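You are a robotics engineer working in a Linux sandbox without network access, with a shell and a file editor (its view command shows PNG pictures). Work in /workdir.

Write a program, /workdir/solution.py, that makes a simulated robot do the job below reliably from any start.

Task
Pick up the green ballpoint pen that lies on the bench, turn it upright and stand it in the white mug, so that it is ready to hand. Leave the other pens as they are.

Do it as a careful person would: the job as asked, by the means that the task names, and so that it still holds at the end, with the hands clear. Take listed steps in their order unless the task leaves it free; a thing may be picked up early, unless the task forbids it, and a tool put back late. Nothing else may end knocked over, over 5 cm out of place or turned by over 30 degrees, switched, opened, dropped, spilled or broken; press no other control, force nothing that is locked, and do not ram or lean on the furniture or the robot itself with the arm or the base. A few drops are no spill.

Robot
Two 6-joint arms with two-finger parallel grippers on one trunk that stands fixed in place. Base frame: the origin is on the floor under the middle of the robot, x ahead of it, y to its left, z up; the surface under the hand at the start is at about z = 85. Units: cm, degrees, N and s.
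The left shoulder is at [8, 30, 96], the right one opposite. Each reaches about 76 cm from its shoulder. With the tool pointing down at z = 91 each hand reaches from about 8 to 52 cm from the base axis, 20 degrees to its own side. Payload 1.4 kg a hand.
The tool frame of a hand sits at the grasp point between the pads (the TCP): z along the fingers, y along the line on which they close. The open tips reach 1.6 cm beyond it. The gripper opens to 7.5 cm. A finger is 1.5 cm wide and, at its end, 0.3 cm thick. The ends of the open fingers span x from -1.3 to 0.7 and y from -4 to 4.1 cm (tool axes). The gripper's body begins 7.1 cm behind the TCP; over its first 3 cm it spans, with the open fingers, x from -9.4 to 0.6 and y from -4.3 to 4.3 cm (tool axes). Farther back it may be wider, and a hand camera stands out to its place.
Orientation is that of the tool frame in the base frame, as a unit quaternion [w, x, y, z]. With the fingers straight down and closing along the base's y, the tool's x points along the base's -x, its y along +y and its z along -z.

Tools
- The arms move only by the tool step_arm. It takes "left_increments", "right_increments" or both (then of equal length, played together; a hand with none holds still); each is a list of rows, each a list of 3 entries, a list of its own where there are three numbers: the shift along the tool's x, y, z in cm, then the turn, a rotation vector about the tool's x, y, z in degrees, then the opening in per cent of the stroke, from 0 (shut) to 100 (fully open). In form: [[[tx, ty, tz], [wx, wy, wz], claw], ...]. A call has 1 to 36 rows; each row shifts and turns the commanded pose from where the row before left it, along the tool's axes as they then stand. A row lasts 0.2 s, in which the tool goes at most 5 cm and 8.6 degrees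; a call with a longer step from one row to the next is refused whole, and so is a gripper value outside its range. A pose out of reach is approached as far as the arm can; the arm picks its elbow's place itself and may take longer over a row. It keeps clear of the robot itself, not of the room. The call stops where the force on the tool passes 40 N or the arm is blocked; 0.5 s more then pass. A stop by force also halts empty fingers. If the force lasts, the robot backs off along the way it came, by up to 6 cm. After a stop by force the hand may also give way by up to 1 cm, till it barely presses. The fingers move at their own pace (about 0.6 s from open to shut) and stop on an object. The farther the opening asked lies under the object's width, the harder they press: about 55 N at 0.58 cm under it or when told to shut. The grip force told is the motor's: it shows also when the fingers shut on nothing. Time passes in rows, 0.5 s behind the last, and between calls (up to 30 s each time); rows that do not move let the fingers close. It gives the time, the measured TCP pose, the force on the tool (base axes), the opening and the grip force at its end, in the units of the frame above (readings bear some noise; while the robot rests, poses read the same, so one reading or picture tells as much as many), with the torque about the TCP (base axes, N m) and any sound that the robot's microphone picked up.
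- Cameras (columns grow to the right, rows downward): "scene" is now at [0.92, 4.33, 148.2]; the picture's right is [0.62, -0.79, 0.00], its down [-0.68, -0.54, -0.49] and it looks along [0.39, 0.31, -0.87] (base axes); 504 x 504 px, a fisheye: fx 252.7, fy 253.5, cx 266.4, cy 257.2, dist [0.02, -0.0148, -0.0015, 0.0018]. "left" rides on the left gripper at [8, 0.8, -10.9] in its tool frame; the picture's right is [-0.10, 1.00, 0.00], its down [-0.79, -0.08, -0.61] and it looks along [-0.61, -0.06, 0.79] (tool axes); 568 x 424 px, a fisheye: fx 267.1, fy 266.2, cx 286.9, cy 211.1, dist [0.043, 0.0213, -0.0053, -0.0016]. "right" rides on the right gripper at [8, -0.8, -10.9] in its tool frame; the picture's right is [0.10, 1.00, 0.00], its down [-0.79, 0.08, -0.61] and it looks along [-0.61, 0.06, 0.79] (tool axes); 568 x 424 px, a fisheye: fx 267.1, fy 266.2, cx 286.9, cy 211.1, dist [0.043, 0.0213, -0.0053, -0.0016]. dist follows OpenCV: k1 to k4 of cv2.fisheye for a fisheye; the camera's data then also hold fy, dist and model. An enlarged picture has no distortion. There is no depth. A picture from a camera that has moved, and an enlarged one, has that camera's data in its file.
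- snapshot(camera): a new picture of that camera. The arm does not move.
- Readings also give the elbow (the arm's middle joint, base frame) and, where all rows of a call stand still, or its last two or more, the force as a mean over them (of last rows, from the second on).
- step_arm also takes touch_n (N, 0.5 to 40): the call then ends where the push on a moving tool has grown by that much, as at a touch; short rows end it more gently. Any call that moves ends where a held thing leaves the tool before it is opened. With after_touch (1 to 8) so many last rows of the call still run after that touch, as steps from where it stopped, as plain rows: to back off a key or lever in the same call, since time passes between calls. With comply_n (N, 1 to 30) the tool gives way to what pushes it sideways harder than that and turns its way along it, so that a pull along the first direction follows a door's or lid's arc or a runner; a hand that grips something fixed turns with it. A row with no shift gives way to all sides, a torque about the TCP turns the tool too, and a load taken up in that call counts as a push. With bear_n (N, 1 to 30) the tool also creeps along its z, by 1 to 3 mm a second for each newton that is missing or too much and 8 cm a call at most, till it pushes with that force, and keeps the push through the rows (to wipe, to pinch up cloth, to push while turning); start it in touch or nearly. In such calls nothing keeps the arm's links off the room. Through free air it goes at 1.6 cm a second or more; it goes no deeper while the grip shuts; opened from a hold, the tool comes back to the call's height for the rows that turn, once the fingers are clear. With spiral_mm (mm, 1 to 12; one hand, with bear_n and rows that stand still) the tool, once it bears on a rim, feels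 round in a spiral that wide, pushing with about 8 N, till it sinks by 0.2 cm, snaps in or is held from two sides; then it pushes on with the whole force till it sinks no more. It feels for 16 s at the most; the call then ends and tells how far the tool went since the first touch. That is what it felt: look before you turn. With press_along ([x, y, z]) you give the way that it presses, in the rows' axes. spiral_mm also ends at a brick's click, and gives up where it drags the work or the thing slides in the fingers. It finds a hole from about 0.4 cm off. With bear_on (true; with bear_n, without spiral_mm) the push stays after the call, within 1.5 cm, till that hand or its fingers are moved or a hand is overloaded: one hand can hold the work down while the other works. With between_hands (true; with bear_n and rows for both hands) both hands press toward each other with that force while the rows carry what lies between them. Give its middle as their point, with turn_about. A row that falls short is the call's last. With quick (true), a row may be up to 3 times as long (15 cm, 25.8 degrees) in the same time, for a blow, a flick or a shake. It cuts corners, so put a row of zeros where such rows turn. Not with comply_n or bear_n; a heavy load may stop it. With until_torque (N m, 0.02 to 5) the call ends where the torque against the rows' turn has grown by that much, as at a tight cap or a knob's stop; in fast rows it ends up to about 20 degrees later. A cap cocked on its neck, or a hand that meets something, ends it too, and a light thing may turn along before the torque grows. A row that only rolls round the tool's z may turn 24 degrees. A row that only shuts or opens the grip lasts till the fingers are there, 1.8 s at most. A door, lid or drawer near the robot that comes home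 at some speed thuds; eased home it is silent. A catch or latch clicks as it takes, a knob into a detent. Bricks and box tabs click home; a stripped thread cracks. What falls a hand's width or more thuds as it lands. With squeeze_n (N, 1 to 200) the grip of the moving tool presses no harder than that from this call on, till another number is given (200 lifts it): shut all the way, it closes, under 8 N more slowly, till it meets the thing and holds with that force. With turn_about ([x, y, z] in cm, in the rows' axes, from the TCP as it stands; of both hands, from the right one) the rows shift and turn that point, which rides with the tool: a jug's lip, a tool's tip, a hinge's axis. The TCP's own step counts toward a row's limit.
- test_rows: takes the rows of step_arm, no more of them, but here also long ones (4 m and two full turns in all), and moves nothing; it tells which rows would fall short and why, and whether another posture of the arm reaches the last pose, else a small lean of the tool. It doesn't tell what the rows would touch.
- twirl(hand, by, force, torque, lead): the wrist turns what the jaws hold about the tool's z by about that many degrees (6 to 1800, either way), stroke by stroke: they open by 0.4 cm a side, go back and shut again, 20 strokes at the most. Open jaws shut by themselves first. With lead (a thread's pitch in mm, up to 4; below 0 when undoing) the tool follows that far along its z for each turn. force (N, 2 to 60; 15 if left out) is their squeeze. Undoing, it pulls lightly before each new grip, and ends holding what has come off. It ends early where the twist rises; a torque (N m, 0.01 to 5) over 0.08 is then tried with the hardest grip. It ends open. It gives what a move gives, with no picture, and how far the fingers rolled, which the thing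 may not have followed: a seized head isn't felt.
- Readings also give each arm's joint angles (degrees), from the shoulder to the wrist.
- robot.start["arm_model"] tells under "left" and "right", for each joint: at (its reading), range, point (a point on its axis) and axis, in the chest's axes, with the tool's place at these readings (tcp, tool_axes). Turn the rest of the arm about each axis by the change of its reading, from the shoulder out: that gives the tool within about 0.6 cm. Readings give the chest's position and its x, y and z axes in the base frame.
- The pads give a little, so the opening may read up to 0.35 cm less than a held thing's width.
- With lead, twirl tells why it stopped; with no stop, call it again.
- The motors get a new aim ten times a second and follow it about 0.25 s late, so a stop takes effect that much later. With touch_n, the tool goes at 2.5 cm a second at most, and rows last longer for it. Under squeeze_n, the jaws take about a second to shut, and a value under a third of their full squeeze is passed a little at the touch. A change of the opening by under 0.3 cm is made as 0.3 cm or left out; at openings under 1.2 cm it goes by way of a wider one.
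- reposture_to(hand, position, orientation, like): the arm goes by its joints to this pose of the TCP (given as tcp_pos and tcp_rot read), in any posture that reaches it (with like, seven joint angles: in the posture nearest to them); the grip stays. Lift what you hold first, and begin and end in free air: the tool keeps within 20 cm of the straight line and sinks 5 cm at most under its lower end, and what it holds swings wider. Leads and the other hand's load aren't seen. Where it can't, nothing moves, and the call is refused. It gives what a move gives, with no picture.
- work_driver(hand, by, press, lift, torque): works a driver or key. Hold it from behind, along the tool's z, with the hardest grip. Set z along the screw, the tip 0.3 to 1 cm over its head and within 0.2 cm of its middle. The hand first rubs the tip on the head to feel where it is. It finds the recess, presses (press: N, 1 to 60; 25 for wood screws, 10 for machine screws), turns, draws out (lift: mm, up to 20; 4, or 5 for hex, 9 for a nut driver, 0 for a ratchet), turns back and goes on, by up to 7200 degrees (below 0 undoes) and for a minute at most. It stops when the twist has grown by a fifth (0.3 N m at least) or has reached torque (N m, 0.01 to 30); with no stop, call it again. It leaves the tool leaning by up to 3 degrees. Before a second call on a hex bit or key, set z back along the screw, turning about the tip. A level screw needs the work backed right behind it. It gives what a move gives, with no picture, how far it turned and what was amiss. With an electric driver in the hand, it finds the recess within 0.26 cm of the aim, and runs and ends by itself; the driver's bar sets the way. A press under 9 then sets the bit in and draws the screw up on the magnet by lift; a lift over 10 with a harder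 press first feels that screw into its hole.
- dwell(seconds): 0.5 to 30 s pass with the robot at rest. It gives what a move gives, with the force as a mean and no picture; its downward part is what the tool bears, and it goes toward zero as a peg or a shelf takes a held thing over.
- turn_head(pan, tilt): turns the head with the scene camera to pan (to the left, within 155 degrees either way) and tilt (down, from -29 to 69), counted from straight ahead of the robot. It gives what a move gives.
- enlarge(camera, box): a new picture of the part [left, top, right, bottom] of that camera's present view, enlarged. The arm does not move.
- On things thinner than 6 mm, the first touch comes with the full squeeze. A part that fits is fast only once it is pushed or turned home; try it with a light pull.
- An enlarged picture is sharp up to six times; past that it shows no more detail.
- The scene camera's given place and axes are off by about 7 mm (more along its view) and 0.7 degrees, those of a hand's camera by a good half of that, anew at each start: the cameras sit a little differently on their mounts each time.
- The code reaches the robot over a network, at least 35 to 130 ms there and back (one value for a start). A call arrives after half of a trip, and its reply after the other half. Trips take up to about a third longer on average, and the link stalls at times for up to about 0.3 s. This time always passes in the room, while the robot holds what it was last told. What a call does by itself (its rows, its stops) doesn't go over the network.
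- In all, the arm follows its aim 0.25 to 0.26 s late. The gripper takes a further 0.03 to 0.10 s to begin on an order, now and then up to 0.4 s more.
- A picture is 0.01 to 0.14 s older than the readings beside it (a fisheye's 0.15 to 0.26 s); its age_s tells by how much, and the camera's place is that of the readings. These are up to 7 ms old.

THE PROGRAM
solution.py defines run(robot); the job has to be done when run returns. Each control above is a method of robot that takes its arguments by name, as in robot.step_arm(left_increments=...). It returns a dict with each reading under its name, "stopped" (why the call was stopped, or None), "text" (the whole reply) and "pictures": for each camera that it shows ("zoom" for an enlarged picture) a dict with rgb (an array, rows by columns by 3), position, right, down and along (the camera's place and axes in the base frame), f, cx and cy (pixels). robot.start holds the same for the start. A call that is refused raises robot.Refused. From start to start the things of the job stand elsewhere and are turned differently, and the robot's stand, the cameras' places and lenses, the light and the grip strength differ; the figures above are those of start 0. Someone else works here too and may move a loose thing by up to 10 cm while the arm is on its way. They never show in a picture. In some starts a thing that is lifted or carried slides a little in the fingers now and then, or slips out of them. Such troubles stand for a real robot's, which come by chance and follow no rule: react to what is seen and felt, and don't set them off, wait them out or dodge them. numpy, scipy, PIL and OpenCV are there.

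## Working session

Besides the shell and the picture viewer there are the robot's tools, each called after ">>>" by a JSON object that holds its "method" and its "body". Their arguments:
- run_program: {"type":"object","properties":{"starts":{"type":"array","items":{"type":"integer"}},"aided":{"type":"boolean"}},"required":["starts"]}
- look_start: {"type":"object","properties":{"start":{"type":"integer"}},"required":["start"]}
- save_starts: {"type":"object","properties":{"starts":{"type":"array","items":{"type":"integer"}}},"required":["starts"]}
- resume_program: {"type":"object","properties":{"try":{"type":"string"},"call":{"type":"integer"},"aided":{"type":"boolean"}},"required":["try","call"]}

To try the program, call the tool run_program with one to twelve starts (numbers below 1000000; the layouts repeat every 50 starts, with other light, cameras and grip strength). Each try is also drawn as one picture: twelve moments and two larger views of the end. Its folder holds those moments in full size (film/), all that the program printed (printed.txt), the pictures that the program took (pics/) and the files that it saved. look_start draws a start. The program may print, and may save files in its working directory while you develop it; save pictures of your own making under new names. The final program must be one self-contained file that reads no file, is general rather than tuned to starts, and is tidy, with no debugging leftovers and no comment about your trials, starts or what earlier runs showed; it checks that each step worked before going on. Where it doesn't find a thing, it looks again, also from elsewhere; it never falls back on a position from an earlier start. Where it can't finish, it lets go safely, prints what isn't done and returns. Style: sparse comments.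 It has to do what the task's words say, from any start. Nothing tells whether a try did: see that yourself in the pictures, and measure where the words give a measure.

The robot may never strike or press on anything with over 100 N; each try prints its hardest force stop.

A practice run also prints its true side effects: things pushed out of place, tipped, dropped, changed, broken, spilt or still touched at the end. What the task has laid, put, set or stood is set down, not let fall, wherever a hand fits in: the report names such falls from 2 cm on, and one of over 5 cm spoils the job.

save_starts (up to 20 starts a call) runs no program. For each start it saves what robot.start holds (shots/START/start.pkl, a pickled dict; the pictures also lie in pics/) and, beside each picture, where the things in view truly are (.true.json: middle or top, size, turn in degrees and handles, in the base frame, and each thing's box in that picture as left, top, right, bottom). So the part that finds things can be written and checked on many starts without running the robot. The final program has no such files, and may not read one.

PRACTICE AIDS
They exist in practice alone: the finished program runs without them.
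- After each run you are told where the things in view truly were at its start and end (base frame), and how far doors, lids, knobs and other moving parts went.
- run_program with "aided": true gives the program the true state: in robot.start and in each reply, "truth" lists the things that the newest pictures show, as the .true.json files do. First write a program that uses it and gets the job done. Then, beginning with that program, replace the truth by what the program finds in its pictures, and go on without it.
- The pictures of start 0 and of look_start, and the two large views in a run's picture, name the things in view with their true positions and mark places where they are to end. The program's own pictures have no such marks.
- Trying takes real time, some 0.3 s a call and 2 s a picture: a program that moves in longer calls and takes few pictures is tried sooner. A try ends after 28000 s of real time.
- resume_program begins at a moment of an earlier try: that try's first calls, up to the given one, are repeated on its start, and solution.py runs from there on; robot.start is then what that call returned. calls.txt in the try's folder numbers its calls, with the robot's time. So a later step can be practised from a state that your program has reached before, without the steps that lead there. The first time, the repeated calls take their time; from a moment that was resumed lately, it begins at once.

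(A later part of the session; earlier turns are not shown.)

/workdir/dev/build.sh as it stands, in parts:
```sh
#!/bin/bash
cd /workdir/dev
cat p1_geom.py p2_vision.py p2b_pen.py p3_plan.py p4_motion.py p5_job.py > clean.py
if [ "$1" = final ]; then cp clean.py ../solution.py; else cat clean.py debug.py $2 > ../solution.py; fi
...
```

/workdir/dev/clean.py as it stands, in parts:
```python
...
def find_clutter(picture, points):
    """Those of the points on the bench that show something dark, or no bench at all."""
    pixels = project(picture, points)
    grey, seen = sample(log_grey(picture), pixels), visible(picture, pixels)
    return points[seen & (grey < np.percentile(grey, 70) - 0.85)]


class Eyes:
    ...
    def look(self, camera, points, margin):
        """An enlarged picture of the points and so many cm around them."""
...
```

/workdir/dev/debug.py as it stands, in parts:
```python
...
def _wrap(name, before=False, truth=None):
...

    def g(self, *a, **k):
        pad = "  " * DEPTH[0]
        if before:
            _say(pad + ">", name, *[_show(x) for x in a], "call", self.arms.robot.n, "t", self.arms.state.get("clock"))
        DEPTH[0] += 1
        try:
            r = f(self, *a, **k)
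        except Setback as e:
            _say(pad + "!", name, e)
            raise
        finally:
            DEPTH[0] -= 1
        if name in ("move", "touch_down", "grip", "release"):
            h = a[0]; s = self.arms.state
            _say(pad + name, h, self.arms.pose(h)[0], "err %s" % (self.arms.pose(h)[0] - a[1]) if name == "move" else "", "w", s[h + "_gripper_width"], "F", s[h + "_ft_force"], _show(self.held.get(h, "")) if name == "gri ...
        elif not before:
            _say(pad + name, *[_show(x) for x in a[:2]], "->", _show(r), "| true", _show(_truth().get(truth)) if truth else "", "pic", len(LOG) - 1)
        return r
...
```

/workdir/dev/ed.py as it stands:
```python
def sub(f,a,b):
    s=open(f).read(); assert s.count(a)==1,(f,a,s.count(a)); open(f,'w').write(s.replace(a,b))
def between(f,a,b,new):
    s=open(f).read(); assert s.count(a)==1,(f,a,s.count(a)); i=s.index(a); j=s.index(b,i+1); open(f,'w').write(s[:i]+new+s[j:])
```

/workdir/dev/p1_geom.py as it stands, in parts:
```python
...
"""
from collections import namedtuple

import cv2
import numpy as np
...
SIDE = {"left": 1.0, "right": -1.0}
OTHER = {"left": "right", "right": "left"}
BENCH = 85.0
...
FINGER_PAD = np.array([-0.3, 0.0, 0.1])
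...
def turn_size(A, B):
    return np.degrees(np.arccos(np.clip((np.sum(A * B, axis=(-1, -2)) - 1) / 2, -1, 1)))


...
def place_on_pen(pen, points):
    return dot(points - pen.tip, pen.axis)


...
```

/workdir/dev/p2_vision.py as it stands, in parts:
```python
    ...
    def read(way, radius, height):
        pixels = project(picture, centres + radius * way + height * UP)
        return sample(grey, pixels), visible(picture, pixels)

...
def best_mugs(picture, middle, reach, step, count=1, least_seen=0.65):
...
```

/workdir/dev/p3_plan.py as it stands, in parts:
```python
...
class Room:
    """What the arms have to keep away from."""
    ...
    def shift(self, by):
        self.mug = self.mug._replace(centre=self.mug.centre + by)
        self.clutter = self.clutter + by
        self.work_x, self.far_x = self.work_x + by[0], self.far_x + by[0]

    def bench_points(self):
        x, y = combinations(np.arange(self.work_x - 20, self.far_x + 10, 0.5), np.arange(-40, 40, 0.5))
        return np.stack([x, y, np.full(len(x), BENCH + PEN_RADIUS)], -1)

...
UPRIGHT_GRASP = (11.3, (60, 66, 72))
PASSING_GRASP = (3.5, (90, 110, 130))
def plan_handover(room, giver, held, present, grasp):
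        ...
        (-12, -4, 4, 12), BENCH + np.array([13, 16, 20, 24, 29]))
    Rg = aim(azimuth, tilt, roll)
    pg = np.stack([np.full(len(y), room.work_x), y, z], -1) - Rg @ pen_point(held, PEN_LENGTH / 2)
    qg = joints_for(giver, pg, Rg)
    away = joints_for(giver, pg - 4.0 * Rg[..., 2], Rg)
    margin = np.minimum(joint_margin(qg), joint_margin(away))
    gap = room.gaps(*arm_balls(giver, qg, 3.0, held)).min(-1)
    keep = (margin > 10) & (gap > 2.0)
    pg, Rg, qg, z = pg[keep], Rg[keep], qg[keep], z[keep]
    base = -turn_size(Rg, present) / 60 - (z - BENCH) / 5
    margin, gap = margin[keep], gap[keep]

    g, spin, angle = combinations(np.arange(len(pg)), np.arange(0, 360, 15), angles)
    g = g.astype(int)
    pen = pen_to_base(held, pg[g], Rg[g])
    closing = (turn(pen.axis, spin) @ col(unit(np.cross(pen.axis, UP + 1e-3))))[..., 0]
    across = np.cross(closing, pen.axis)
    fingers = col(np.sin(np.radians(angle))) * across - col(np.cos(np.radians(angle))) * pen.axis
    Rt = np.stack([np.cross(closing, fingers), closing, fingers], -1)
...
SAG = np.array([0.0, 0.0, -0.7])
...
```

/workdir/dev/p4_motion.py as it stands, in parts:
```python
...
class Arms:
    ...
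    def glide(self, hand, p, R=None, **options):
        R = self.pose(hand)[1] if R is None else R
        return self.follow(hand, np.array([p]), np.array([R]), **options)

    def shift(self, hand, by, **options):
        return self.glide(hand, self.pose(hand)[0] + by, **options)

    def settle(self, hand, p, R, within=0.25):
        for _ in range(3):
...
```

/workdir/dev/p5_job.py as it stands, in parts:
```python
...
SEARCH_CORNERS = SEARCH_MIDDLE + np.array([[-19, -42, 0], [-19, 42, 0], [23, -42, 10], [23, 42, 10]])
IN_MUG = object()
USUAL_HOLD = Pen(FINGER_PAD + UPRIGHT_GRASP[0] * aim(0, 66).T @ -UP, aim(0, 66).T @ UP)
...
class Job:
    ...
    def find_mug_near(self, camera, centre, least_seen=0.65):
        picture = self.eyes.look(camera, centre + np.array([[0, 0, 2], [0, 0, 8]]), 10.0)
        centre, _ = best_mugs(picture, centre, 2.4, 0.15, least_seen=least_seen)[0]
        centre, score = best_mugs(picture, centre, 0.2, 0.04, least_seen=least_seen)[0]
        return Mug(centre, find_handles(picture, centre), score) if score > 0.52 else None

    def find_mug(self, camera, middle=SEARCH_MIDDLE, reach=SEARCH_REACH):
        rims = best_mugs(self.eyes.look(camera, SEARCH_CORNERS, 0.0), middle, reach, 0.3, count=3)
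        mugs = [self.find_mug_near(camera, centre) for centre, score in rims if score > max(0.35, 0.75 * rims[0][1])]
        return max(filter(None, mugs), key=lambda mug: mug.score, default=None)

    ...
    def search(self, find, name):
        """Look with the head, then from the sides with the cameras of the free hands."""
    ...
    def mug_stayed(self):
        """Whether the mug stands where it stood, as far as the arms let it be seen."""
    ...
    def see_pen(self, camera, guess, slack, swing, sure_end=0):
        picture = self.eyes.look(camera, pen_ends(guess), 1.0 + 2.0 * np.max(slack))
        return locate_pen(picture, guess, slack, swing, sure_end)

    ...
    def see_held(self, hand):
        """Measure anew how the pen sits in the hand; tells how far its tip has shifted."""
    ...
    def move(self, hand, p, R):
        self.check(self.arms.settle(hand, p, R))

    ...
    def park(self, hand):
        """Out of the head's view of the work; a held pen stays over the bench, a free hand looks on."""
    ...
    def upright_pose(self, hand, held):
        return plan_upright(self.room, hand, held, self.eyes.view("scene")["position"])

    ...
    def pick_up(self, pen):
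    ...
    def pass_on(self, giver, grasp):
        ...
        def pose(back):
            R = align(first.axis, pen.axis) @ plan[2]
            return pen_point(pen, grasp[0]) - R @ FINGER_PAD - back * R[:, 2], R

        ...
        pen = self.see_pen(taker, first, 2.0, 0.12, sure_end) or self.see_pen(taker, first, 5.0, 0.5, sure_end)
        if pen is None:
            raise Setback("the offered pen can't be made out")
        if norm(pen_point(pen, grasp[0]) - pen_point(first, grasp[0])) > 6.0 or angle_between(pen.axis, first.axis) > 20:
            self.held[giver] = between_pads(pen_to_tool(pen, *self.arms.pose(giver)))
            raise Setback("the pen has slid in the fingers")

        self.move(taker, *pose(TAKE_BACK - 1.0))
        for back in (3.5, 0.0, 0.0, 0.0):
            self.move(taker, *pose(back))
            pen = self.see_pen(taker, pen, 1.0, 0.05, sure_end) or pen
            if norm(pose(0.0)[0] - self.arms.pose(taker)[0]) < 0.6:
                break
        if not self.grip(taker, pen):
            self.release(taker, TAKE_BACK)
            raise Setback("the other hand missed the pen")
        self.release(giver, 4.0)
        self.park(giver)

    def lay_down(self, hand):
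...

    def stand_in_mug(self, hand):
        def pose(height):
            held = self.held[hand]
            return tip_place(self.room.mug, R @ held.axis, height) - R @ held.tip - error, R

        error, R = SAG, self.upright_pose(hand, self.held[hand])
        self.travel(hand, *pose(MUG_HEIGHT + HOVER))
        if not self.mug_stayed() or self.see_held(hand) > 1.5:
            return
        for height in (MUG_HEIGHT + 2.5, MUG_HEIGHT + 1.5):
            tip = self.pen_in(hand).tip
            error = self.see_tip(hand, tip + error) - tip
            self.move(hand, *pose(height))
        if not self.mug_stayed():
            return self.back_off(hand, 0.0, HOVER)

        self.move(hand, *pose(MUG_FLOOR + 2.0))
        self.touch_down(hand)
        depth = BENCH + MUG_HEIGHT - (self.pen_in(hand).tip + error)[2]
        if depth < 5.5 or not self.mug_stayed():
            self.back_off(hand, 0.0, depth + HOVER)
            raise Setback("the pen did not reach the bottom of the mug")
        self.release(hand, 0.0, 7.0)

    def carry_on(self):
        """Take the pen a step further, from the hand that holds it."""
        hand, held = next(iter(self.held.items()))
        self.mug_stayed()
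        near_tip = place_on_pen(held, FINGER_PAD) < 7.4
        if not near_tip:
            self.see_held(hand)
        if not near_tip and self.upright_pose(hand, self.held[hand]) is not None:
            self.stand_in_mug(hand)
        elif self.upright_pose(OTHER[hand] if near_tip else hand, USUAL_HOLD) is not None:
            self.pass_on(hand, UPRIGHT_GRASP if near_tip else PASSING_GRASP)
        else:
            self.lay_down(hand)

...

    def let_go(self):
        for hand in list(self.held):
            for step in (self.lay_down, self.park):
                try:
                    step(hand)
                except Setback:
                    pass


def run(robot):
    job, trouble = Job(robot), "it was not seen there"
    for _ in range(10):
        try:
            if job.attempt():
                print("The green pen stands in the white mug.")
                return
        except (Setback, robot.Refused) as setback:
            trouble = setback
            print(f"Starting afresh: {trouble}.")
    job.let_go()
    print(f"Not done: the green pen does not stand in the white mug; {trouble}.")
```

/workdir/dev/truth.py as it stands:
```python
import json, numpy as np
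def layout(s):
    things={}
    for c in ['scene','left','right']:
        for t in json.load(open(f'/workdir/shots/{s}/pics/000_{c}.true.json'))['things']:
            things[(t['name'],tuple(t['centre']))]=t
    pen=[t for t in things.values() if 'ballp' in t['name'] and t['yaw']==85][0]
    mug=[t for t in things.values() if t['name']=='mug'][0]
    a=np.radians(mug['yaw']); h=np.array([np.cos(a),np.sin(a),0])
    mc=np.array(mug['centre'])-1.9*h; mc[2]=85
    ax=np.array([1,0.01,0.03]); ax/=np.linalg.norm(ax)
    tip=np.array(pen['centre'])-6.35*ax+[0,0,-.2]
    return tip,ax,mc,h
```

```bash
cd /workdir/dev && cat > /tmp/e1.py <<'E'
import sys; sys.path.insert(0,'/workdir/dev')
from ed import *
J='p5_job.py'
sub(J,'if score > 0.52 else None','if score > 0.57 else None')
sub(J,'''        rims = best_mugs(self.eyes.look(camera, SEARCH_CORNERS, 0.0), middle, reach, 0.3, count=3)
        mugs = [self.find_mug_near(camera, centre) for centre, score in rims if score > max(0.35, 0.75 * rims[0][1])]
''','''        likely = best_mugs(self.eyes.look(camera, SEARCH_CORNERS, 0.0), middle, reach, 0.3, count=3)
        mugs = [self.find_mug_near(camera, centre) for centre, score in likely if score > max(0.42, 0.8 * likely[0][1])]
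''')
sub(J,'''        for back in (3.5, 0.0, 0.0, 0.0):
            self.move(taker, *pose(back))
            pen = self.see_pen(taker, pen, 1.0, 0.05, sure_end) or pen
''','''        for back, slack in ((3.5, 1.0), (0.0, 0.7), (0.0, 0.5), (0.0, 0.5)):
            self.move(taker, *pose(back))
            pen = self.see_pen(taker, pen, slack, 0.05, sure_end) or pen
''')
sub(J,'def stand_in_mug(self, hand):','def stand_in_mug(self, hand, R):')
sub(J,'error, R = SAG, self.upright_pose(hand, self.held[hand])','error = SAG')
between(J,'    def carry_on(self):','    def let_go(self):','''    def carry_on(self, hand):
        """Take the pen a step further, from the hand that holds it."""
        self.mug_stayed()
        near_tip = place_on_pen(self.held[hand], FINGER_PAD) < 7.4
        if not near_tip:
            self.see_held(hand)
            R = self.upright_pose(hand, self.held[hand])
            if R is not None:
                return self.stand_in_mug(hand, R)
        if self.upright_pose(OTHER[hand] if near_tip else hand, USUAL_HOLD) is None:
            return self.lay_down(hand)
        self.pass_on(hand, UPRIGHT_GRASP if near_tip else PASSING_GRASP)

    def attempt(self, new_grasp):
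        """Tells whether the pen stands in the mug; if it doesn't, sets about it."""
        for hand in sorted(SIDE, key=lambda hand: hand in self.held):
            self.park(hand)
        mug = self.search(self.find_mug, "white mug")
        if self.room is not None:
            self.room.mug = mug
        if not self.held:
            pen = self.search(self.find_pen_anywhere, "green pen")
            if pen is IN_MUG:
                return True
            self.room = self.room or Room(mug, pen)
            self.room.clutter = find_clutter(self.eyes.look("scene", SEARCH_CORNERS, 0.0), self.room.bench_points())
            self.pick_up(pen)
        elif new_grasp:
            self.lay_down(*self.held)
        for _ in range(8):
            if self.held:
                self.carry_on(*self.held)
        return False

''')
s=open(J).read(); i=s.index('    def let_go(self):')
open(J,'w').write(s[:i]+'''    def let_go(self):
        for hand in sorted(SIDE, key=lambda hand: hand in self.held):
            for step in (self.lay_down, self.park) if hand in self.held else (self.park,):
                with suppress(Setback, self.arms.robot.Refused):
                    step(hand)


def run(robot):
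    job, troubles = Job(robot), ["it was not seen there"]
    for _ in range(12):
        repeats = troubles.count(troubles[-1])
        if repeats > 4:
            break
        try:
            if job.attempt(new_grasp=repeats > 1):
                print("The green pen stands in the white mug.")
                return
        except (Setback, robot.Refused) as setback:
            troubles.append(str(setback))
            print(f"Starting afresh: {setback}.")
    job.let_go()
    print(f"Not done: the green pen does not stand in the white mug; {troubles[-1]}.")
''')
sub('p1_geom.py','from collections import namedtuple\n','from collections import namedtuple\nfrom contextlib import suppress\n')
sub('p4_motion.py','''    def shift(self, hand, by, **options):
        return self.glide(hand, self.pose(hand)[0] + by, **options)

''','')
P='p3_plan.py'
sub(P,'''    pg, Rg, qg, z = pg[keep], Rg[keep], qg[keep], z[keep]
    base = -turn_size(Rg, present) / 60 - (z - BENCH) / 5
''','''    pg, Rg, qg, y, z = pg[keep], Rg[keep], qg[keep], y[keep], z[keep]
    from_mug = np.hypot(room.work_x - room.mug.centre[0], y - room.mug.centre[1])
    base = -turn_size(Rg, present) / 60 - (z - BENCH) / 5 + np.minimum(from_mug, 13) / 4
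''')
E
python /tmp/e1.py && sed -i 's/    def g(self, \*a, \*\*k):/    def g(self, *a, **k):/' debug.py && ./build.sh && cat t16.py
```

```text
1335 ../solution.py
from clean import *
from truth import layout
import sys,collections
np.set_printoptions(precision=1,suppress=True,linewidth=200)
rng=np.random.default_rng(1); mode=sys.argv[1]; N=int(sys.argv[2])
class E:
    def view(self,c): return dict(position=np.array([5.,0,149]))
res=collections.Counter()
k=0
while k<N:
    s=int(rng.integers(50)); tip,ax,mc,h=layout(s); pen0=Pen(tip,ax)
    room=Room(Mug(mc,h[None],1),pen0); black=Pen(tip+[0.7,-14.8,0],level(0)); pen=pen0
    d=rng.uniform(3,10)*level(rng.uniform(0,360))
    if mode=='mug': room.mug=Mug(mc+d,(turn(UP,rng.uniform(-30,30))@h)[None],1)
    else:
        a=level(rng.uniform(-1,1)*(30 if mode=='pen' else 180))
        if mode=='drop': d=np.array([rng.uniform(-14,0),rng.uniform(-8,30),0])
        pen=Pen((pen_point(pen0,6.9)+d)*[1,1,0]+85.55*UP-6.9*a,a)
    pts=pen_point(pen,np.linspace(0,13.8,15)); m=room.mug.centre
    if mug_gaps(pts,0.5,room.mug).min()<(1.0 if mode!='drop' else 0) or distance_to_pen(black,pts).min()<1.5 or pts[:,0].max()>room.far_x+.3 or m[0]>room.far_x-4 or m[0]<room.work_x-10: continue
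    k+=1
    x,y=combinations(np.arange(room.far_x,room.far_x+10,.5),np.arange(-40,40,.5))
    room.clutter=np.vstack([pen_point(black,np.arange(0,13.8,.25)),np.stack([x,y,0*x+85.5],-1)])
    job=Job.__new__(Job); job.room=room; job.eyes=E()
    try: hand,place,R=job.choose_pick(pen)
    except Setback:
        up=[job.upright_pose(hd,USUAL_HOLD) is not None for hd in SIDE]
        res['no pick' if any(up) else 'no upright']+=1; print(s,'FAIL up',up,'pen',pen_point(pen,6.9),heading(pen.axis).round(),'mug',m,'gap',mug_gaps(pts,0.5,room.mug).min().round(1),'far',room.far_x.round()); continue
    p=pen_point(pen,place)-R@FINGERTIP_PAD; held=between_pads(pen_to_tool(pen,p,R))
    if place<7.4:
        ho=plan_handover(room,hand,held,R,UPRIGHT_GRASP)
        res[hand+(' tip' if ho else ' tip no handover')]+=1
    else:
        ok=job.upright_pose(hand,held) is not None
        if not ok: ok2=plan_handover(room,hand,held,R,PASSING_GRASP) is not None
        res[hand+' button '+('direct' if ok else 'pass' if ok2 else 'stuck')]+=1
print(res)
```

```bash
cd /workdir/dev && time python t16.py mug 40 | tail -3 && python t16.py pen 40 | tail -3
```

```text
Counter({'right tip': 40})
Counter({'right tip': 35, 'left tip': 5})
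real	0m43.136s
user	0m39.353s
sys	0m3.968s
```

>>> {"method": "run_program", "body": {"starts": [86,87,75,83,49,50,51,52,53,54,55,56], "aided": true}}

```text
start 86: the program ran to its end; ended at 93 s after 85 calls; force stops 0; side effects: none; picture: runs/017_start86/film.png
truly, at the start (base frame, cm): blank ballpoint pen middle [55.6, -10.1, 85.8], turned 85.0 degrees; mug middle [43.0, 12.4, 89.7], turned -10.0 degrees; blank ballpoint pen middle [56.3, -24.9, 85.7], turned -90.0 degrees; pen case lid middle [66.8, 21.0, 86.9], turned to -0.0 degrees (shut 0.0, open 100.0); pen case middle [67.0, 21.0, 85.8], turned -90.0 degrees; index card middle [68.0, 40.0, 85.1], turned -86.0 degrees; top drawer unit drawer middle [62.0, 32.0, 58.8], slid to 0.0 (shut 0.0, open 45.5); blank ballpoint pen middle [69.9, 7.6, 86.2], turned -90.0 degrees; blank ballpoint pen middle [69.9, -7.4, 86.2], turned -90.0 degrees; pen case lid middle [78.8, 21.5, 86.9], turned to -0.0 degrees (shut 0.0, open 100.0); blank ballpoint pen middle [69.9, 4.6, 86.2], turned -90.0 degrees; pen case middle [79.0, 21.5, 85.8], turned -90.0 degrees; ink pad middle [71.0, 58.0, 85.8], turned -90.0 degrees; blank ballpoint pen middle [69.9, 1.4, 86.2], turned 90.0 degrees; rubber stamp middle [81.0, 38.0, 88.9], turned -80.0 degrees; pen tray middle [70.5, 0.0, 85.5], turned -90.0 degrees
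truly, at the end (base frame, cm): blank ballpoint pen middle [43.2, 10.9, 91.9], turned 67.0 degrees; mug middle [43.0, 12.4, 89.7], turned -10.0 degrees; pen button middle [44.4, 10.5, 98.7], slid to -0.0 (shut 0.0, open 0.5); blank ballpoint pen middle [56.3, -24.9, 85.7], turned -90.0 degrees; pen case lid middle [66.8, 21.0, 86.9], turned to -0.0 degrees (shut 0.0, open 100.0); pen case middle [67.0, 21.0, 85.8], turned -90.0 degrees; index card middle [68.0, 40.0, 85.1], turned -86.0 degrees; pen case lid middle [78.8, 21.5, 86.9], turned to -0.0 degrees (shut 0.0, open 100.0); blank ballpoint pen middle [69.9, 7.6, 86.2], turned -90.0 degrees
truly, parts that move: pen case lid turns from 0 (shut) to 100 (open) degrees: -0 at the start, -0 to -0 on the way, -0 at the end; top drawer unit drawer slides from 0 (shut) to 455 (open) mm: 0 at the start, 0 to 0 on the way, 0 at the end; pen case lid turns from 0 (shut) to 100 (open) degrees: -0 at the start, -0 to -0 on the way, -0 at the end; pen button slides from 0 (shut) to 5 (open) mm: -0 at the start, -0 to -0 on the way, -0 at the end; emergency stop slides from 0 (shut) to 8 (open) mm: 0 at the start, 0 to 0 on the way, 0 at the end; start button slides from 0 (shut) to 5 (open) mm: -0 at the start, -0 to -0 on the way, -0 at the end; pen case lid turns from 0 (shut) to 100 (open) degrees: -0 at the start, -0 to -0 on the way, -0 at the end; program dial turns from -50 (shut) to 50 (open) degrees: 0 at the start, 0 to 0 on the way, 0 at the end
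The green pen stands in the white mug.

start 87: the program ran to its end; ended at 95 s after 83 calls; force stops 0; side effects: none; picture: runs/017_start87/film.png
truly, at the start (base frame, cm): blank ballpoint pen middle [65.6, -5.1, 85.8], turned 85.0 degrees; mug middle [58.1, 12.2, 89.7], turned -156.0 degrees; blank ballpoint pen middle [66.3, -19.9, 85.7], turned -90.0 degrees; pen case lid middle [76.8, 26.0, 86.9], turned to -0.0 degrees (shut 0.0, open 100.0); pen case middle [77.0, 26.0, 85.8], turned -90.0 degrees; index card middle [78.0, 45.0, 85.1], turned -86.0 degrees; top drawer unit drawer middle [72.0, 37.0, 58.8], slid to 0.0 (shut 0.0, open 45.5); blank ballpoint pen middle [79.9, 12.6, 86.2], turned -90.0 degrees
truly, at the end (base frame, cm): blank ballpoint pen middle [59.4, 13.1, 91.0], turned -126.0 degrees; mug middle [58.1, 12.2, 89.7], turned -156.0 degrees; pen button middle [55.3, 12.9, 96.5], slid to -0.0 (shut 0.0, open 0.5); blank ballpoint pen middle [66.3, -19.9, 85.7], turned -90.0 degrees; pen case lid middle [76.8, 26.0, 86.9], turned to -0.0 degrees (shut 0.0, open 100.0); pen case middle [77.0, 26.0, 85.8], turned -90.0 degrees
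truly, parts that move: pen case lid turns from 0 (shut) to 100 (open) degrees: -0 at the start, -0 to -0 on the way, -0 at the end; top drawer unit drawer slides from 0 (shut) to 455 (open) mm: 0 at the start, 0 to 0 on the way, 0 at the end; pen button slides from 0 (shut) to 5 (open) mm: -0 at the start, -0 to -0 on the way, -0 at the end; pen case lid turns from 0 (shut) to 100 (open) degrees: -0 at the start, -0 to -0 on the way, -0 at the end; emergency stop slides from 0 (shut) to 8 (open) mm: 0 at the start, 0 to 0 on the way, 0 at the end; start button slides from 0 (shut) to 5 (open) mm: -0 at the start, -0 to -0 on the way, -0 at the end; pen case lid turns from 0 (shut) to 100 (open) degrees: -0 at the start, -0 to -0 on the way, -0 at the end; program dial turns from -50 (shut) to 50 (open) degrees: 0 at the start, 0 to 0 on the way, 0 at the end
The green pen stands in the white mug.

start 75: the program ran to its end; ended at 87 s after 82 calls; force stops 0; side effects: none; picture: runs/017_start75/film.png
truly, at the start (base frame, cm): blank ballpoint pen middle [60.6, -15.1, 85.8], turned 85.0 degrees; mug middle [59.2, 6.9, 89.7], turned 86.0 degrees; blank ballpoint pen middle [61.3, -29.9, 85.7], turned -90.0 degrees; pen button middle [68.2, -29.9, 85.5], slid to -0.0 (shut 0.0, open 0.5); pen button middle [67.5, -15.0, 85.8], slid to -0.0 (shut 0.0, open 0.5); index card middle [73.0, 35.0, 85.1], turned -86.0 degrees; pen case lid middle [71.8, 16.0, 86.9], turned to -0.0 degrees (shut 0.0, open 100.0); pen case middle [72.0, 16.0, 85.8], turned -90.0 degrees; blank ballpoint pen middle [74.9, -12.4, 86.2], turned -90.0 degrees; top drawer unit drawer middle [67.0, 27.0, 58.8], slid to 0.0 (shut 0.0, open 45.5); ink pad middle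 [76.0, 53.0, 85.8], turned -90.0 degrees; pen tray middle [75.5, -5.0, 85.5], turned -90.0 degrees; blank ballpoint pen middle [74.9, -3.6, 86.2], turned 90.0 degrees
truly, at the end (base frame, cm): blank ballpoint pen middle [61.3, 5.2, 91.8], turned -157.0 degrees; mug middle [59.2, 6.9, 89.7], turned 86.0 degrees; blank ballpoint pen middle [61.3, -29.9, 85.7], turned -90.0 degrees; pen button middle [62.8, 5.6, 98.5], slid to -0.0 (shut 0.0, open 0.5); index card middle [73.0, 35.0, 85.1], turned -86.0 degrees; pen case lid middle [71.8, 16.0, 86.9], turned to -0.0 degrees (shut 0.0, open 100.0); pen case middle [72.0, 16.0, 85.8], turned -90.0 degrees
truly, parts that move: pen button slides from 0 (shut) to 5 (open) mm: -0 at the start, -0 to -0 on the way, -0 at the end; pen case lid turns from 0 (shut) to 100 (open) degrees: -0 at the start, -0 to -0 on the way, -0 at the end; top drawer unit drawer slides from 0 (shut) to 455 (open) mm: 0 at the start, 0 to 0 on the way, 0 at the end; emergency stop slides from 0 (shut) to 8 (open) mm: 0 at the start, 0 to 0 on the way, 0 at the end; start button slides from 0 (shut) to 5 (open) mm: -0 at the start, -0 to -0 on the way, -0 at the end; pen case lid turns from 0 (shut) to 100 (open) degrees: -0 at the start, -0 to -0 on the way, -0 at the end; pen case lid turns from 0 (shut) to 100 (open) degrees: -0 at the start, -0 to -0 on the way, -0 at the end; program dial turns from -50 (shut) to 50 (open) degrees: 0 at the start, 0 to 0 on the way, 0 at the end
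The green pen stands in the white mug.

start 83: the program ran to its end; ended at 88 s after 81 calls; force stops 0; side effects: none; picture: runs/017_start83/film.png
truly, at the start (base frame, cm): blank ballpoint pen middle [55.6, -5.1, 85.8], turned 85.0 degrees; mug middle [52.7, 8.1, 89.7], turned -46.0 degrees; blank ballpoint pen middle [56.3, -19.9, 85.7], turned -90.0 degrees; pen button middle [63.2, -19.9, 85.5], slid to -0.0 (shut 0.0, open 0.5); pen case lid middle [66.8, 26.0, 86.9], turned to -0.0 degrees (shut 0.0, open 100.0); pen case middle [67.0, 26.0, 85.8], turned -90.0 degrees; index card middle [68.0, 45.0, 85.1], turned -86.0 degrees; blank ballpoint pen middle [69.9, 12.6, 86.2], turned -90.0 degrees; blank ballpoint pen middle [69.9, 9.6, 86.2], turned -90.0 degrees; top drawer unit drawer middle [62.0, 37.0, 58.8], slid to 0.0 (shut 0.0, open 45.5); blank ballpoint pen middle [69.9, 6.4, 86.2], turned 90.0 degrees; pen case lid middle [78.8, 26.5, 86.9], turned to -0.0 degrees (shut 0.0, open 100.0); pen case middle [79.0, 26.5, 85.8], turned -90.0 degrees; pen tray middle [70.5, 5.0, 85.5], turned -90.0 degrees; blank ballpoint pen middle [69.9, -2.4, 86.2], turned -90.0 degrees; rubber stamp middle [81.0, 43.0, 88.9], turned -80.0 degrees
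truly, at the end (base frame, cm): blank ballpoint pen middle [53.4, 8.1, 91.9], turned 58.0 degrees; mug middle [52.7, 8.1, 89.7], turned -46.0 degrees; pen button middle [55.0, 7.5, 98.5], slid to -0.0 (shut 0.0, open 0.5); blank ballpoint pen middle [56.3, -19.9, 85.7], turned -90.0 degrees; pen case lid middle [66.8, 26.0, 86.9], turned to -0.0 degrees (shut 0.0, open 100.0); pen case middle [67.0, 26.0, 85.8], turned -90.0 degrees; index card middle [68.0, 45.0, 85.1], turned -86.0 degrees; blank ballpoint pen middle [69.9, 12.6, 86.2], turned -90.0 degrees
truly, parts that move: pen button slides from 0 (shut) to 5 (open) mm: -0 at the start, -0 to -0 on the way, -0 at the end; pen case lid turns from 0 (shut) to 100 (open) degrees: -0 at the start, -0 to -0 on the way, -0 at the end; top drawer unit drawer slides from 0 (shut) to 455 (open) mm: 0 at the start, 0 to 0 on the way, 0 at the end; pen case lid turns from 0 (shut) to 100 (open) degrees: -0 at the start, -0 to -0 on the way, -0 at the end; pen case lid turns from 0 (shut) to 100 (open) degrees: -0 at the start, -0 to -0 on the way, -0 at the end; emergency stop slides from 0 (shut) to 8 (open) mm: 0 at the start, 0 to 0 on the way, 0 at the end; start button slides from 0 (shut) to 5 (open) mm: -0 at the start, -0 to -0 on the way, -0 at the end; program dial turns from -50 (shut) to 50 (open) degrees: 0 at the start, 0 to 0 on the way, 0 at the end
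The green pen stands in the white mug.

start 49: the program ran to its end; ended at 90 s after 83 calls; force stops 0; side effects: none; picture: runs/017_start49/film.png
truly, at the start (base frame, cm): blank ballpoint pen middle [60.6, -5.1, 85.8], turned 85.0 degrees; mug middle [52.3, 17.0, 89.7], turned -47.0 degrees; blank ballpoint pen middle [61.3, -19.9, 85.7], turned -90.0 degrees; pen case lid middle [71.8, 26.0, 86.9], turned to -0.0 degrees (shut 0.0, open 100.0); pen case middle [72.0, 26.0, 85.8], turned -90.0 degrees; index card middle [73.0, 45.0, 85.1], turned -86.0 degrees; blank ballpoint pen middle [74.9, 12.6, 86.2], turned -90.0 degrees; top drawer unit drawer middle [67.0, 37.0, 58.8], slid to 0.0 (shut 0.0, open 45.5); blank ballpoint pen middle [74.9, 9.6, 86.2], turned -90.0 degrees; blank ballpoint pen middle [74.9, 6.4, 86.2], turned 90.0 degrees; pen tray middle [75.5, 5.0, 85.5], turned -90.0 degrees; pen case lid middle [83.8, 26.5, 86.9], turned to -0.0 degrees (shut 0.0, open 100.0); pen case middle [84.0, 26.5, 85.8], turned -90.0 degrees
truly, at the end (base frame, cm): blank ballpoint pen middle [53.2, 17.5, 91.9], turned 72.0 degrees; mug middle [52.3, 17.0, 89.7], turned -47.0 degrees; pen button middle [55.1, 17.5, 98.5], slid to -0.0 (shut 0.0, open 0.5); blank ballpoint pen middle [61.3, -19.9, 85.7], turned -90.0 degrees; pen case lid middle [71.8, 26.0, 86.9], turned to -0.0 degrees (shut 0.0, open 100.0); pen case middle [72.0, 26.0, 85.8], turned -90.0 degrees; index card middle [73.0, 45.0, 85.1], turned -86.0 degrees
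truly, parts that move: pen case lid turns from 0 (shut) to 100 (open) degrees: -0 at the start, -0 to -0 on the way, -0 at the end; top drawer unit drawer slides from 0 (shut) to 455 (open) mm: 0 at the start, 0 to 0 on the way, 0 at the end; pen case lid turns from 0 (shut) to 100 (open) degrees: -0 at the start, -0 to -0 on the way, -0 at the end; pen case lid turns from 0 (shut) to 100 (open) degrees: -0 at the start, -0 to -0 on the way, -0 at the end; pen button slides from 0 (shut) to 5 (open) mm: -0 at the start, -0 to -0 on the way, -0 at the end; emergency stop slides from 0 (shut) to 8 (open) mm: 0 at the start, 0 to 0 on the way, 0 at the end; start button slides from 0 (shut) to 5 (open) mm: -0 at the start, -0 to -0 on the way, -0 at the end; program dial turns from -50 (shut) to 50 (open) degrees: 0 at the start, 0 to 0 on the way, 0 at the end
The green pen stands in the white mug.

start 50: the program ran to its end; ended at 87 s after 81 calls; force stops 0; side effects: none; picture: runs/017_start50/film.png
truly, at the start (base frame, cm): blank ballpoint pen middle [60.6, -5.1, 85.8], turned 85.0 degrees; mug middle [45.4, 22.4, 89.7], turned 177.0 degrees; blank ballpoint pen middle [61.3, -19.9, 85.7], turned -90.0 degrees; pen case lid middle [71.8, 26.0, 86.9], turned to -0.0 degrees (shut 0.0, open 100.0); pen case middle [72.0, 26.0, 85.8], turned -90.0 degrees
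truly, at the end (base frame, cm): blank ballpoint pen middle [49.2, 21.0, 91.8], turned 72.0 degrees; mug middle [45.4, 22.4, 89.7], turned 177.0 degrees; pen button middle [50.8, 20.1, 98.4], slid to -0.0 (shut 0.0, open 0.5); blank ballpoint pen middle [61.3, -19.9, 85.7], turned -90.0 degrees; pen case lid middle [71.8, 26.0, 86.9], turned to -0.0 degrees (shut 0.0, open 100.0); pen case middle [72.0, 26.0, 85.8], turned -90.0 degrees; index card middle [73.0, 45.0, 85.1], turned -86.0 degrees
truly, parts that move: pen case lid turns from 0 (shut) to 100 (open) degrees: -0 at the start, -0 to -0 on the way, -0 at the end; pen button slides from 0 (shut) to 5 (open) mm: -0 at the start, -0 to -0 on the way, -0 at the end; pen case lid turns from 0 (shut) to 100 (open) degrees: -0 at the start, -0 to -0 on the way, -0 at the end; emergency stop slides from 0 (shut) to 8 (open) mm: 0 at the start, 0 to 0 on the way, 0 at the end; start button slides from 0 (shut) to 5 (open) mm: -0 at the start, -0 to -0 on the way, -0 at the end; pen case lid turns from 0 (shut) to 100 (open) degrees: -0 at the start, -0 to -0 on the way, -0 at the end; program dial turns from -50 (shut) to 50 (open) degrees: 0 at the start, 0 to 0 on the way, 0 at the end; top drawer unit drawer slides from 0 (shut) to 455 (open) mm: 0 at the start, 0 to 0 on the way, 0 at the end
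The green pen stands in the white mug.

start 51: the program ran to its end; ended at 89 s after 83 calls; force stops 0; side effects: none; picture: runs/017_start51/film.png
truly, at the start (base frame, cm): blank ballpoint pen middle [60.6, -5.1, 85.8], turned 85.0 degrees; mug middle [54.0, 10.8, 89.7], turned 169.0 degrees; blank ballpoint pen middle [61.3, -19.9, 85.7], turned -90.0 degrees; pen button middle [68.2, -19.9, 85.5], slid to -0.0 (shut 0.0, open 0.5); pen case lid middle [71.8, 26.0, 86.9], turned to -0.0 degrees (shut 0.0, open 100.0); pen case middle [72.0, 26.0, 85.8], turned -90.0 degrees; index card middle [73.0, 45.0, 85.1], turned -86.0 degrees; blank ballpoint pen middle [74.9, 12.6, 86.2], turned -90.0 degrees; top drawer unit drawer middle [67.0, 37.0, 58.8], slid to 0.0 (shut 0.0, open 45.5); blank ballpoint pen middle [74.9, 9.6, 86.2], turned -90.0 degrees; blank ballpoint pen middle [74.9, 6.4, 86.2], turned 90.0 degrees; pen tray middle [75.5, 5.0, 85.5], turned -90.0 degrees; pen case lid middle [83.8, 26.5, 86.9], turned to -0.0 degrees (shut 0.0, open 100.0); pen case middle [84.0, 26.5, 85.8], turned -90.0 degrees
truly, at the end (base frame, cm): blank ballpoint pen middle [57.6, 8.8, 91.9], turned 54.0 degrees; mug middle [54.0, 10.8, 89.7], turned 169.0 degrees; pen button middle [58.6, 7.8, 98.6], slid to -0.0 (shut 0.0, open 0.5); blank ballpoint pen middle [61.3, -19.9, 85.7], turned -90.0 degrees; pen case lid middle [71.8, 26.0, 86.9], turned to -0.0 degrees (shut 0.0, open 100.0); pen case middle [72.0, 26.0, 85.8], turned -90.0 degrees; index card middle [73.0, 45.0, 85.1], turned -86.0 degrees
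truly, parts that move: pen button slides from 0 (shut) to 5 (open) mm: -0 at the start, -0 to -0 on the way, -0 at the end; pen case lid turns from 0 (shut) to 100 (open) degrees: -0 at the start, -0 to -0 on the way, -0 at the end; top drawer unit drawer slides from 0 (shut) to 455 (open) mm: 0 at the start, 0 to 0 on the way, 0 at the end; pen case lid turns from 0 (shut) to 100 (open) degrees: -0 at the start, -0 to -0 on the way, -0 at the end; pen case lid turns from 0 (shut) to 100 (open) degrees: -0 at the start, -0 to -0 on the way, -0 at the end; emergency stop slides from 0 (shut) to 8 (open) mm: 0 at the start, 0 to 0 on the way, 0 at the end; start button slides from 0 (shut) to 5 (open) mm: -0 at the start, -0 to -0 on the way, -0 at the end; program dial turns from -50 (shut) to 50 (open) degrees: 0 at the start, 0 to 0 on the way, 0 at the end
The green pen stands in the white mug.

start 52: the program ran to its end; ended at 85 s after 79 calls; force stops 0; side effects: none; picture: runs/017_start52/film.png
truly, at the start (base frame, cm): blank ballpoint pen middle [60.6, -5.1, 85.8], turned 85.0 degrees; mug middle [44.7, 14.6, 89.7], turned 112.0 degrees; blank ballpoint pen middle [61.3, -19.9, 85.7], turned -90.0 degrees; pen case lid middle [71.8, 26.0, 86.9], turned to -0.0 degrees (shut 0.0, open 100.0); pen case middle [72.0, 26.0, 85.8], turned -90.0 degrees; index card middle [73.0, 45.0, 85.1], turned -86.0 degrees; blank ballpoint pen middle [74.9, 12.6, 86.2], turned -90.0 degrees; top drawer unit drawer middle [67.0, 37.0, 58.8], slid to 0.0 (shut 0.0, open 45.5); blank ballpoint pen middle [74.9, 9.6, 86.2], turned -90.0 degrees; blank ballpoint pen middle [74.9, 6.4, 86.2], turned 90.0 degrees; pen tray middle [75.5, 5.0,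 85.5], turned -90.0 degrees; pen case lid middle [83.8, 26.5, 86.9], turned to -0.0 degrees (shut 0.0, open 100.0); pen case middle [84.0, 26.5, 85.8], turned -90.0 degrees
truly, at the end (base frame, cm): blank ballpoint pen middle [47.1, 11.4, 91.9], turned 51.0 degrees; mug middle [44.7, 14.6, 89.7], turned 112.0 degrees; pen button middle [48.7, 10.5, 98.5], slid to -0.0 (shut 0.0, open 0.5); blank ballpoint pen middle [61.3, -19.9, 85.7], turned -90.0 degrees; pen case lid middle [71.8, 26.0, 86.9], turned to -0.0 degrees (shut 0.0, open 100.0); pen case middle [72.0, 26.0, 85.8], turned -90.0 degrees; index card middle [73.0, 45.0, 85.1], turned -86.0 degrees
truly, parts that move: pen case lid turns from 0 (shut) to 100 (open) degrees: -0 at the start, -0 to -0 on the way, -0 at the end; top drawer unit drawer slides from 0 (shut) to 455 (open) mm: 0 at the start, 0 to 0 on the way, 0 at the end; pen case lid turns from 0 (shut) to 100 (open) degrees: -0 at the start, -0 to -0 on the way, -0 at the end; pen case lid turns from 0 (shut) to 100 (open) degrees: -0 at the start, -0 to -0 on the way, -0 at the end; pen button slides from 0 (shut) to 5 (open) mm: -0 at the start, -0 to -0 on the way, -0 at the end; emergency stop slides from 0 (shut) to 8 (open) mm: 0 at the start, 0 to 0 on the way, 0 at the end; start button slides from 0 (shut) to 5 (open) mm: -0 at the start, -0 to -0 on the way, -0 at the end; reset button slides from 0 (shut) to 5 (open) mm: -0 at the start, -0 to -0 on the way, -0 at the end
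The green pen stands in the white mug.

start 53: the program ran to its end; ended at 90 s after 82 calls; force stops 0; side effects: none; picture: runs/017_start53/film.png
truly, at the start (base frame, cm): blank ballpoint pen middle [65.6, -15.1, 85.8], turned 85.0 degrees; mug middle [55.1, -1.5, 89.7], turned 68.0 degrees; blank ballpoint pen middle [66.3, -29.9, 85.7], turned -90.0 degrees; index card middle [78.0, 35.0, 85.1], turned -86.0 degrees; pen case lid middle [76.8, 16.0, 86.9], turned to -0.0 degrees (shut 0.0, open 100.0); pen case middle [77.0, 16.0, 85.8], turned -90.0 degrees; top drawer unit drawer middle [72.0, 27.0, 58.8], slid to 0.0 (shut 0.0, open 45.5); blank ballpoint pen middle [79.9, -12.4, 86.2], turned -90.0 degrees
truly, at the end (base frame, cm): blank ballpoint pen middle [55.3, -5.2, 91.8], turned 23.0 degrees; mug middle [55.1, -1.5, 89.7], turned 68.0 degrees; pen button middle [56.2, -7.0, 98.3], slid to -0.0 (shut 0.0, open 0.5); blank ballpoint pen middle [66.3, -29.9, 85.7], turned -90.0 degrees
truly, parts that move: pen case lid turns from 0 (shut) to 100 (open) degrees: -0 at the start, -0 to -0 on the way, -0 at the end; top drawer unit drawer slides from 0 (shut) to 455 (open) mm: 0 at the start, 0 to 0 on the way, 0 at the end; pen button slides from 0 (shut) to 5 (open) mm: -0 at the start, -0 to -0 on the way, -0 at the end; pen case lid turns from 0 (shut) to 100 (open) degrees: -0 at the start, -0 to -0 on the way, -0 at the end; emergency stop slides from 0 (shut) to 8 (open) mm: 0 at the start, 0 to 0 on the way, 0 at the end; start button slides from 0 (shut) to 5 (open) mm: -0 at the start, -0 to -0 on the way, -0 at the end; pen case lid turns from 0 (shut) to 100 (open) degrees: -0 at the start, -0 to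 -0 on the way, -0 at the end; program dial turns from -50 (shut) to 50 (open) degrees: 0 at the start, 0 to 0 on the way, 0 at the end
The green pen stands in the white mug.

start 54: the program ran to its end; ended at 92 s after 83 calls; force stops 0; side effects: none; picture: runs/017_start54/film.png
truly, at the start (base frame, cm): blank ballpoint pen middle [60.6, -10.1, 85.8], turned 85.0 degrees; mug middle [54.5, -1.3, 89.7], turned -111.0 degrees; blank ballpoint pen middle [61.3, -24.9, 85.7], turned -90.0 degrees; pen case lid middle [71.8, 21.0, 86.9], turned to -0.0 degrees (shut 0.0, open 100.0); pen case middle [72.0, 21.0, 85.8], turned -90.0 degrees; index card middle [73.0, 40.0, 85.1], turned -86.0 degrees; top drawer unit drawer middle [67.0, 32.0, 58.8], slid to 0.0 (shut 0.0, open 45.5); blank ballpoint pen middle [74.9, 7.6, 86.2], turned -90.0 degrees; blank ballpoint pen middle [74.9, -7.4, 86.2], turned -90.0 degrees; blank ballpoint pen middle [74.9, 4.6, 86.2], turned -90.0 degrees; ink pad middle [76.0, 58.0, 85.8], turned -90.0 degrees; pen case lid middle [83.8, 21.5, 86.9], turned to -0.0 degrees (shut 0.0, open 100.0); pen case middle [84.0, 21.5, 85.8], turned -90.0 degrees
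truly, at the end (base frame, cm): blank ballpoint pen middle [56.2, -1.4, 91.8], turned 21.0 degrees; mug middle [54.5, -1.3, 89.7], turned -111.0 degrees; blank ballpoint pen middle [61.3, -24.9, 85.7], turned -90.0 degrees; pen button middle [57.6, -2.9, 98.4], slid to -0.0 (shut 0.0, open 0.5); pen case lid middle [71.8, 21.0, 86.9], turned to -0.0 degrees (shut 0.0, open 100.0); pen case middle [72.0, 21.0, 85.8], turned -90.0 degrees; index card middle [73.0, 40.0, 85.1], turned -86.0 degrees
truly, parts that move: pen case lid turns from 0 (shut) to 100 (open) degrees: -0 at the start, -0 to -0 on the way, -0 at the end; top drawer unit drawer slides from 0 (shut) to 455 (open) mm: 0 at the start, 0 to 0 on the way, 0 at the end; pen case lid turns from 0 (shut) to 100 (open) degrees: -0 at the start, -0 to -0 on the way, -0 at the end; pen case lid turns from 0 (shut) to 100 (open) degrees: -0 at the start, -0 to -0 on the way, -0 at the end; pen button slides from 0 (shut) to 5 (open) mm: -0 at the start, -0 to -0 on the way, -0 at the end; emergency stop slides from 0 (shut) to 8 (open) mm: 0 at the start, 0 to 0 on the way, 0 at the end; start button slides from 0 (shut) to 5 (open) mm: -0 at the start, -0 to -0 on the way, -0 at the end; program dial turns from -50 (shut) to 50 (open) degrees: 0 at the start, 0 to 0 on the way, 0 at the end
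The green pen stands in the white mug.

start 55: the program ran to its end; ended at 84 s after 77 calls; force stops 0; side effects: none; picture: runs/017_start55/film.png
truly, at the start (base frame, cm): blank ballpoint pen middle [60.6, -10.1, 85.8], turned 85.0 degrees; mug middle [54.1, 16.3, 89.7], turned -88.0 degrees; blank ballpoint pen middle [61.3, -24.9, 85.7], turned -90.0 degrees; pen button middle [68.2, -24.9, 85.5], slid to -0.0 (shut 0.0, open 0.5); pen case lid middle [71.8, 21.0, 86.9], turned to -0.0 degrees (shut 0.0, open 100.0); pen case middle [72.0, 21.0, 85.8], turned -90.0 degrees; index card middle [73.0, 40.0, 85.1], turned -86.0 degrees; top drawer unit drawer middle [67.0, 32.0, 58.8], slid to 0.0 (shut 0.0, open 45.5); blank ballpoint pen middle [74.9, -7.4, 86.2], turned -90.0 degrees; blank ballpoint pen middle [74.9, 7.6, 86.2], turned -90.0 degrees; blank ballpoint pen middle [74.9, 4.6, 86.2], turned -90.0 degrees; ink pad middle [76.0, 58.0, 85.8], turned -90.0 degrees; pen case lid middle [83.8, 21.5, 86.9], turned to -0.0 degrees (shut 0.0, open 100.0)
truly, at the end (base frame, cm): blank ballpoint pen middle [56.0, 17.6, 91.9], turned 4.0 degrees; mug middle [54.1, 16.3, 89.7], turned -88.0 degrees; pen button middle [58.1, 17.5, 98.4], slid to -0.0 (shut 0.0, open 0.5); blank ballpoint pen middle [61.3, -24.9, 85.7], turned -90.0 degrees; pen case lid middle [71.8, 21.0, 86.9], turned to -0.0 degrees (shut 0.0, open 100.0); pen case middle [72.0, 21.0, 85.8], turned -90.0 degrees; index card middle [73.0, 40.0, 85.1], turned -86.0 degrees
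truly, parts that move: pen button slides from 0 (shut) to 5 (open) mm: -0 at the start, -0 to -0 on the way, -0 at the end; pen case lid turns from 0 (shut) to 100 (open) degrees: -0 at the start, -0 to -0 on the way, -0 at the end; top drawer unit drawer slides from 0 (shut) to 455 (open) mm: 0 at the start, 0 to 0 on the way, 0 at the end; pen case lid turns from 0 (shut) to 100 (open) degrees: -0 at the start, -0 to -0 on the way, -0 at the end; pen case lid turns from 0 (shut) to 100 (open) degrees: -0 at the start, -0 to -0 on the way, -0 at the end; emergency stop slides from 0 (shut) to 8 (open) mm: 0 at the start, 0 to 0 on the way, 0 at the end; start button slides from 0 (shut) to 5 (open) mm: -0 at the start, -0 to -0 on the way, -0 at the end; program dial turns from -50 (shut) to 50 (open) degrees: 0 at the start, 0 to 0 on the way, 0 at the end
The green pen stands in the white mug.

start 56: the program ran to its end; ended at 88 s after 77 calls; force stops 0; side effects: none; picture: runs/017_start56/film.png
truly, at the start (base frame, cm): blank ballpoint pen middle [65.6, -10.1, 85.8], turned 85.0 degrees; mug middle [53.6, 16.2, 89.7], turned 155.0 degrees; blank ballpoint pen middle [66.3, -24.9, 85.7], turned -90.0 degrees; pen case lid middle [76.8, 21.0, 86.9], turned to -0.0 degrees (shut 0.0, open 100.0); pen case middle [77.0, 21.0, 85.8], turned -90.0 degrees; index card middle [78.0, 40.0, 85.1], turned -86.0 degrees; top drawer unit drawer middle [72.0, 32.0, 58.8], slid to 0.0 (shut 0.0, open 45.5)
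truly, at the end (base frame, cm): blank ballpoint pen middle [57.2, 14.5, 91.9], turned 4.0 degrees; mug middle [53.6, 16.2, 89.7], turned 155.0 degrees; pen button middle [58.9, 13.7, 98.5], slid to -0.0 (shut 0.0, open 0.5); blank ballpoint pen middle [66.3, -24.9, 85.7], turned -90.0 degrees; pen case lid middle [76.8, 21.0, 86.9], turned to -0.0 degrees (shut 0.0, open 100.0)
truly, parts that move: pen case lid turns from 0 (shut) to 100 (open) degrees: -0 at the start, -0 to -0 on the way, -0 at the end; top drawer unit drawer slides from 0 (shut) to 455 (open) mm: 0 at the start, 0 to 0 on the way, 0 at the end; pen button slides from 0 (shut) to 5 (open) mm: -0 at the start, -0 to -0 on the way, -0 at the end; pen case lid turns from 0 (shut) to 100 (open) degrees: -0 at the start, -0 to -0 on the way, -0 at the end; emergency stop slides from 0 (shut) to 8 (open) mm: 0 at the start, 0 to 0 on the way, 0 at the end; start button slides from 0 (shut) to 5 (open) mm: -0 at the start, -0 to -0 on the way, -0 at the end; pen case lid turns from 0 (shut) to 100 (open) degrees: -0 at the start, -0 to -0 on the way, -0 at the end; program dial turns from -50 (shut) to 50 (open) degrees: 0 at the start, 0 to 0 on the way, 0 at the end
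The green pen stands in the white mug.
```

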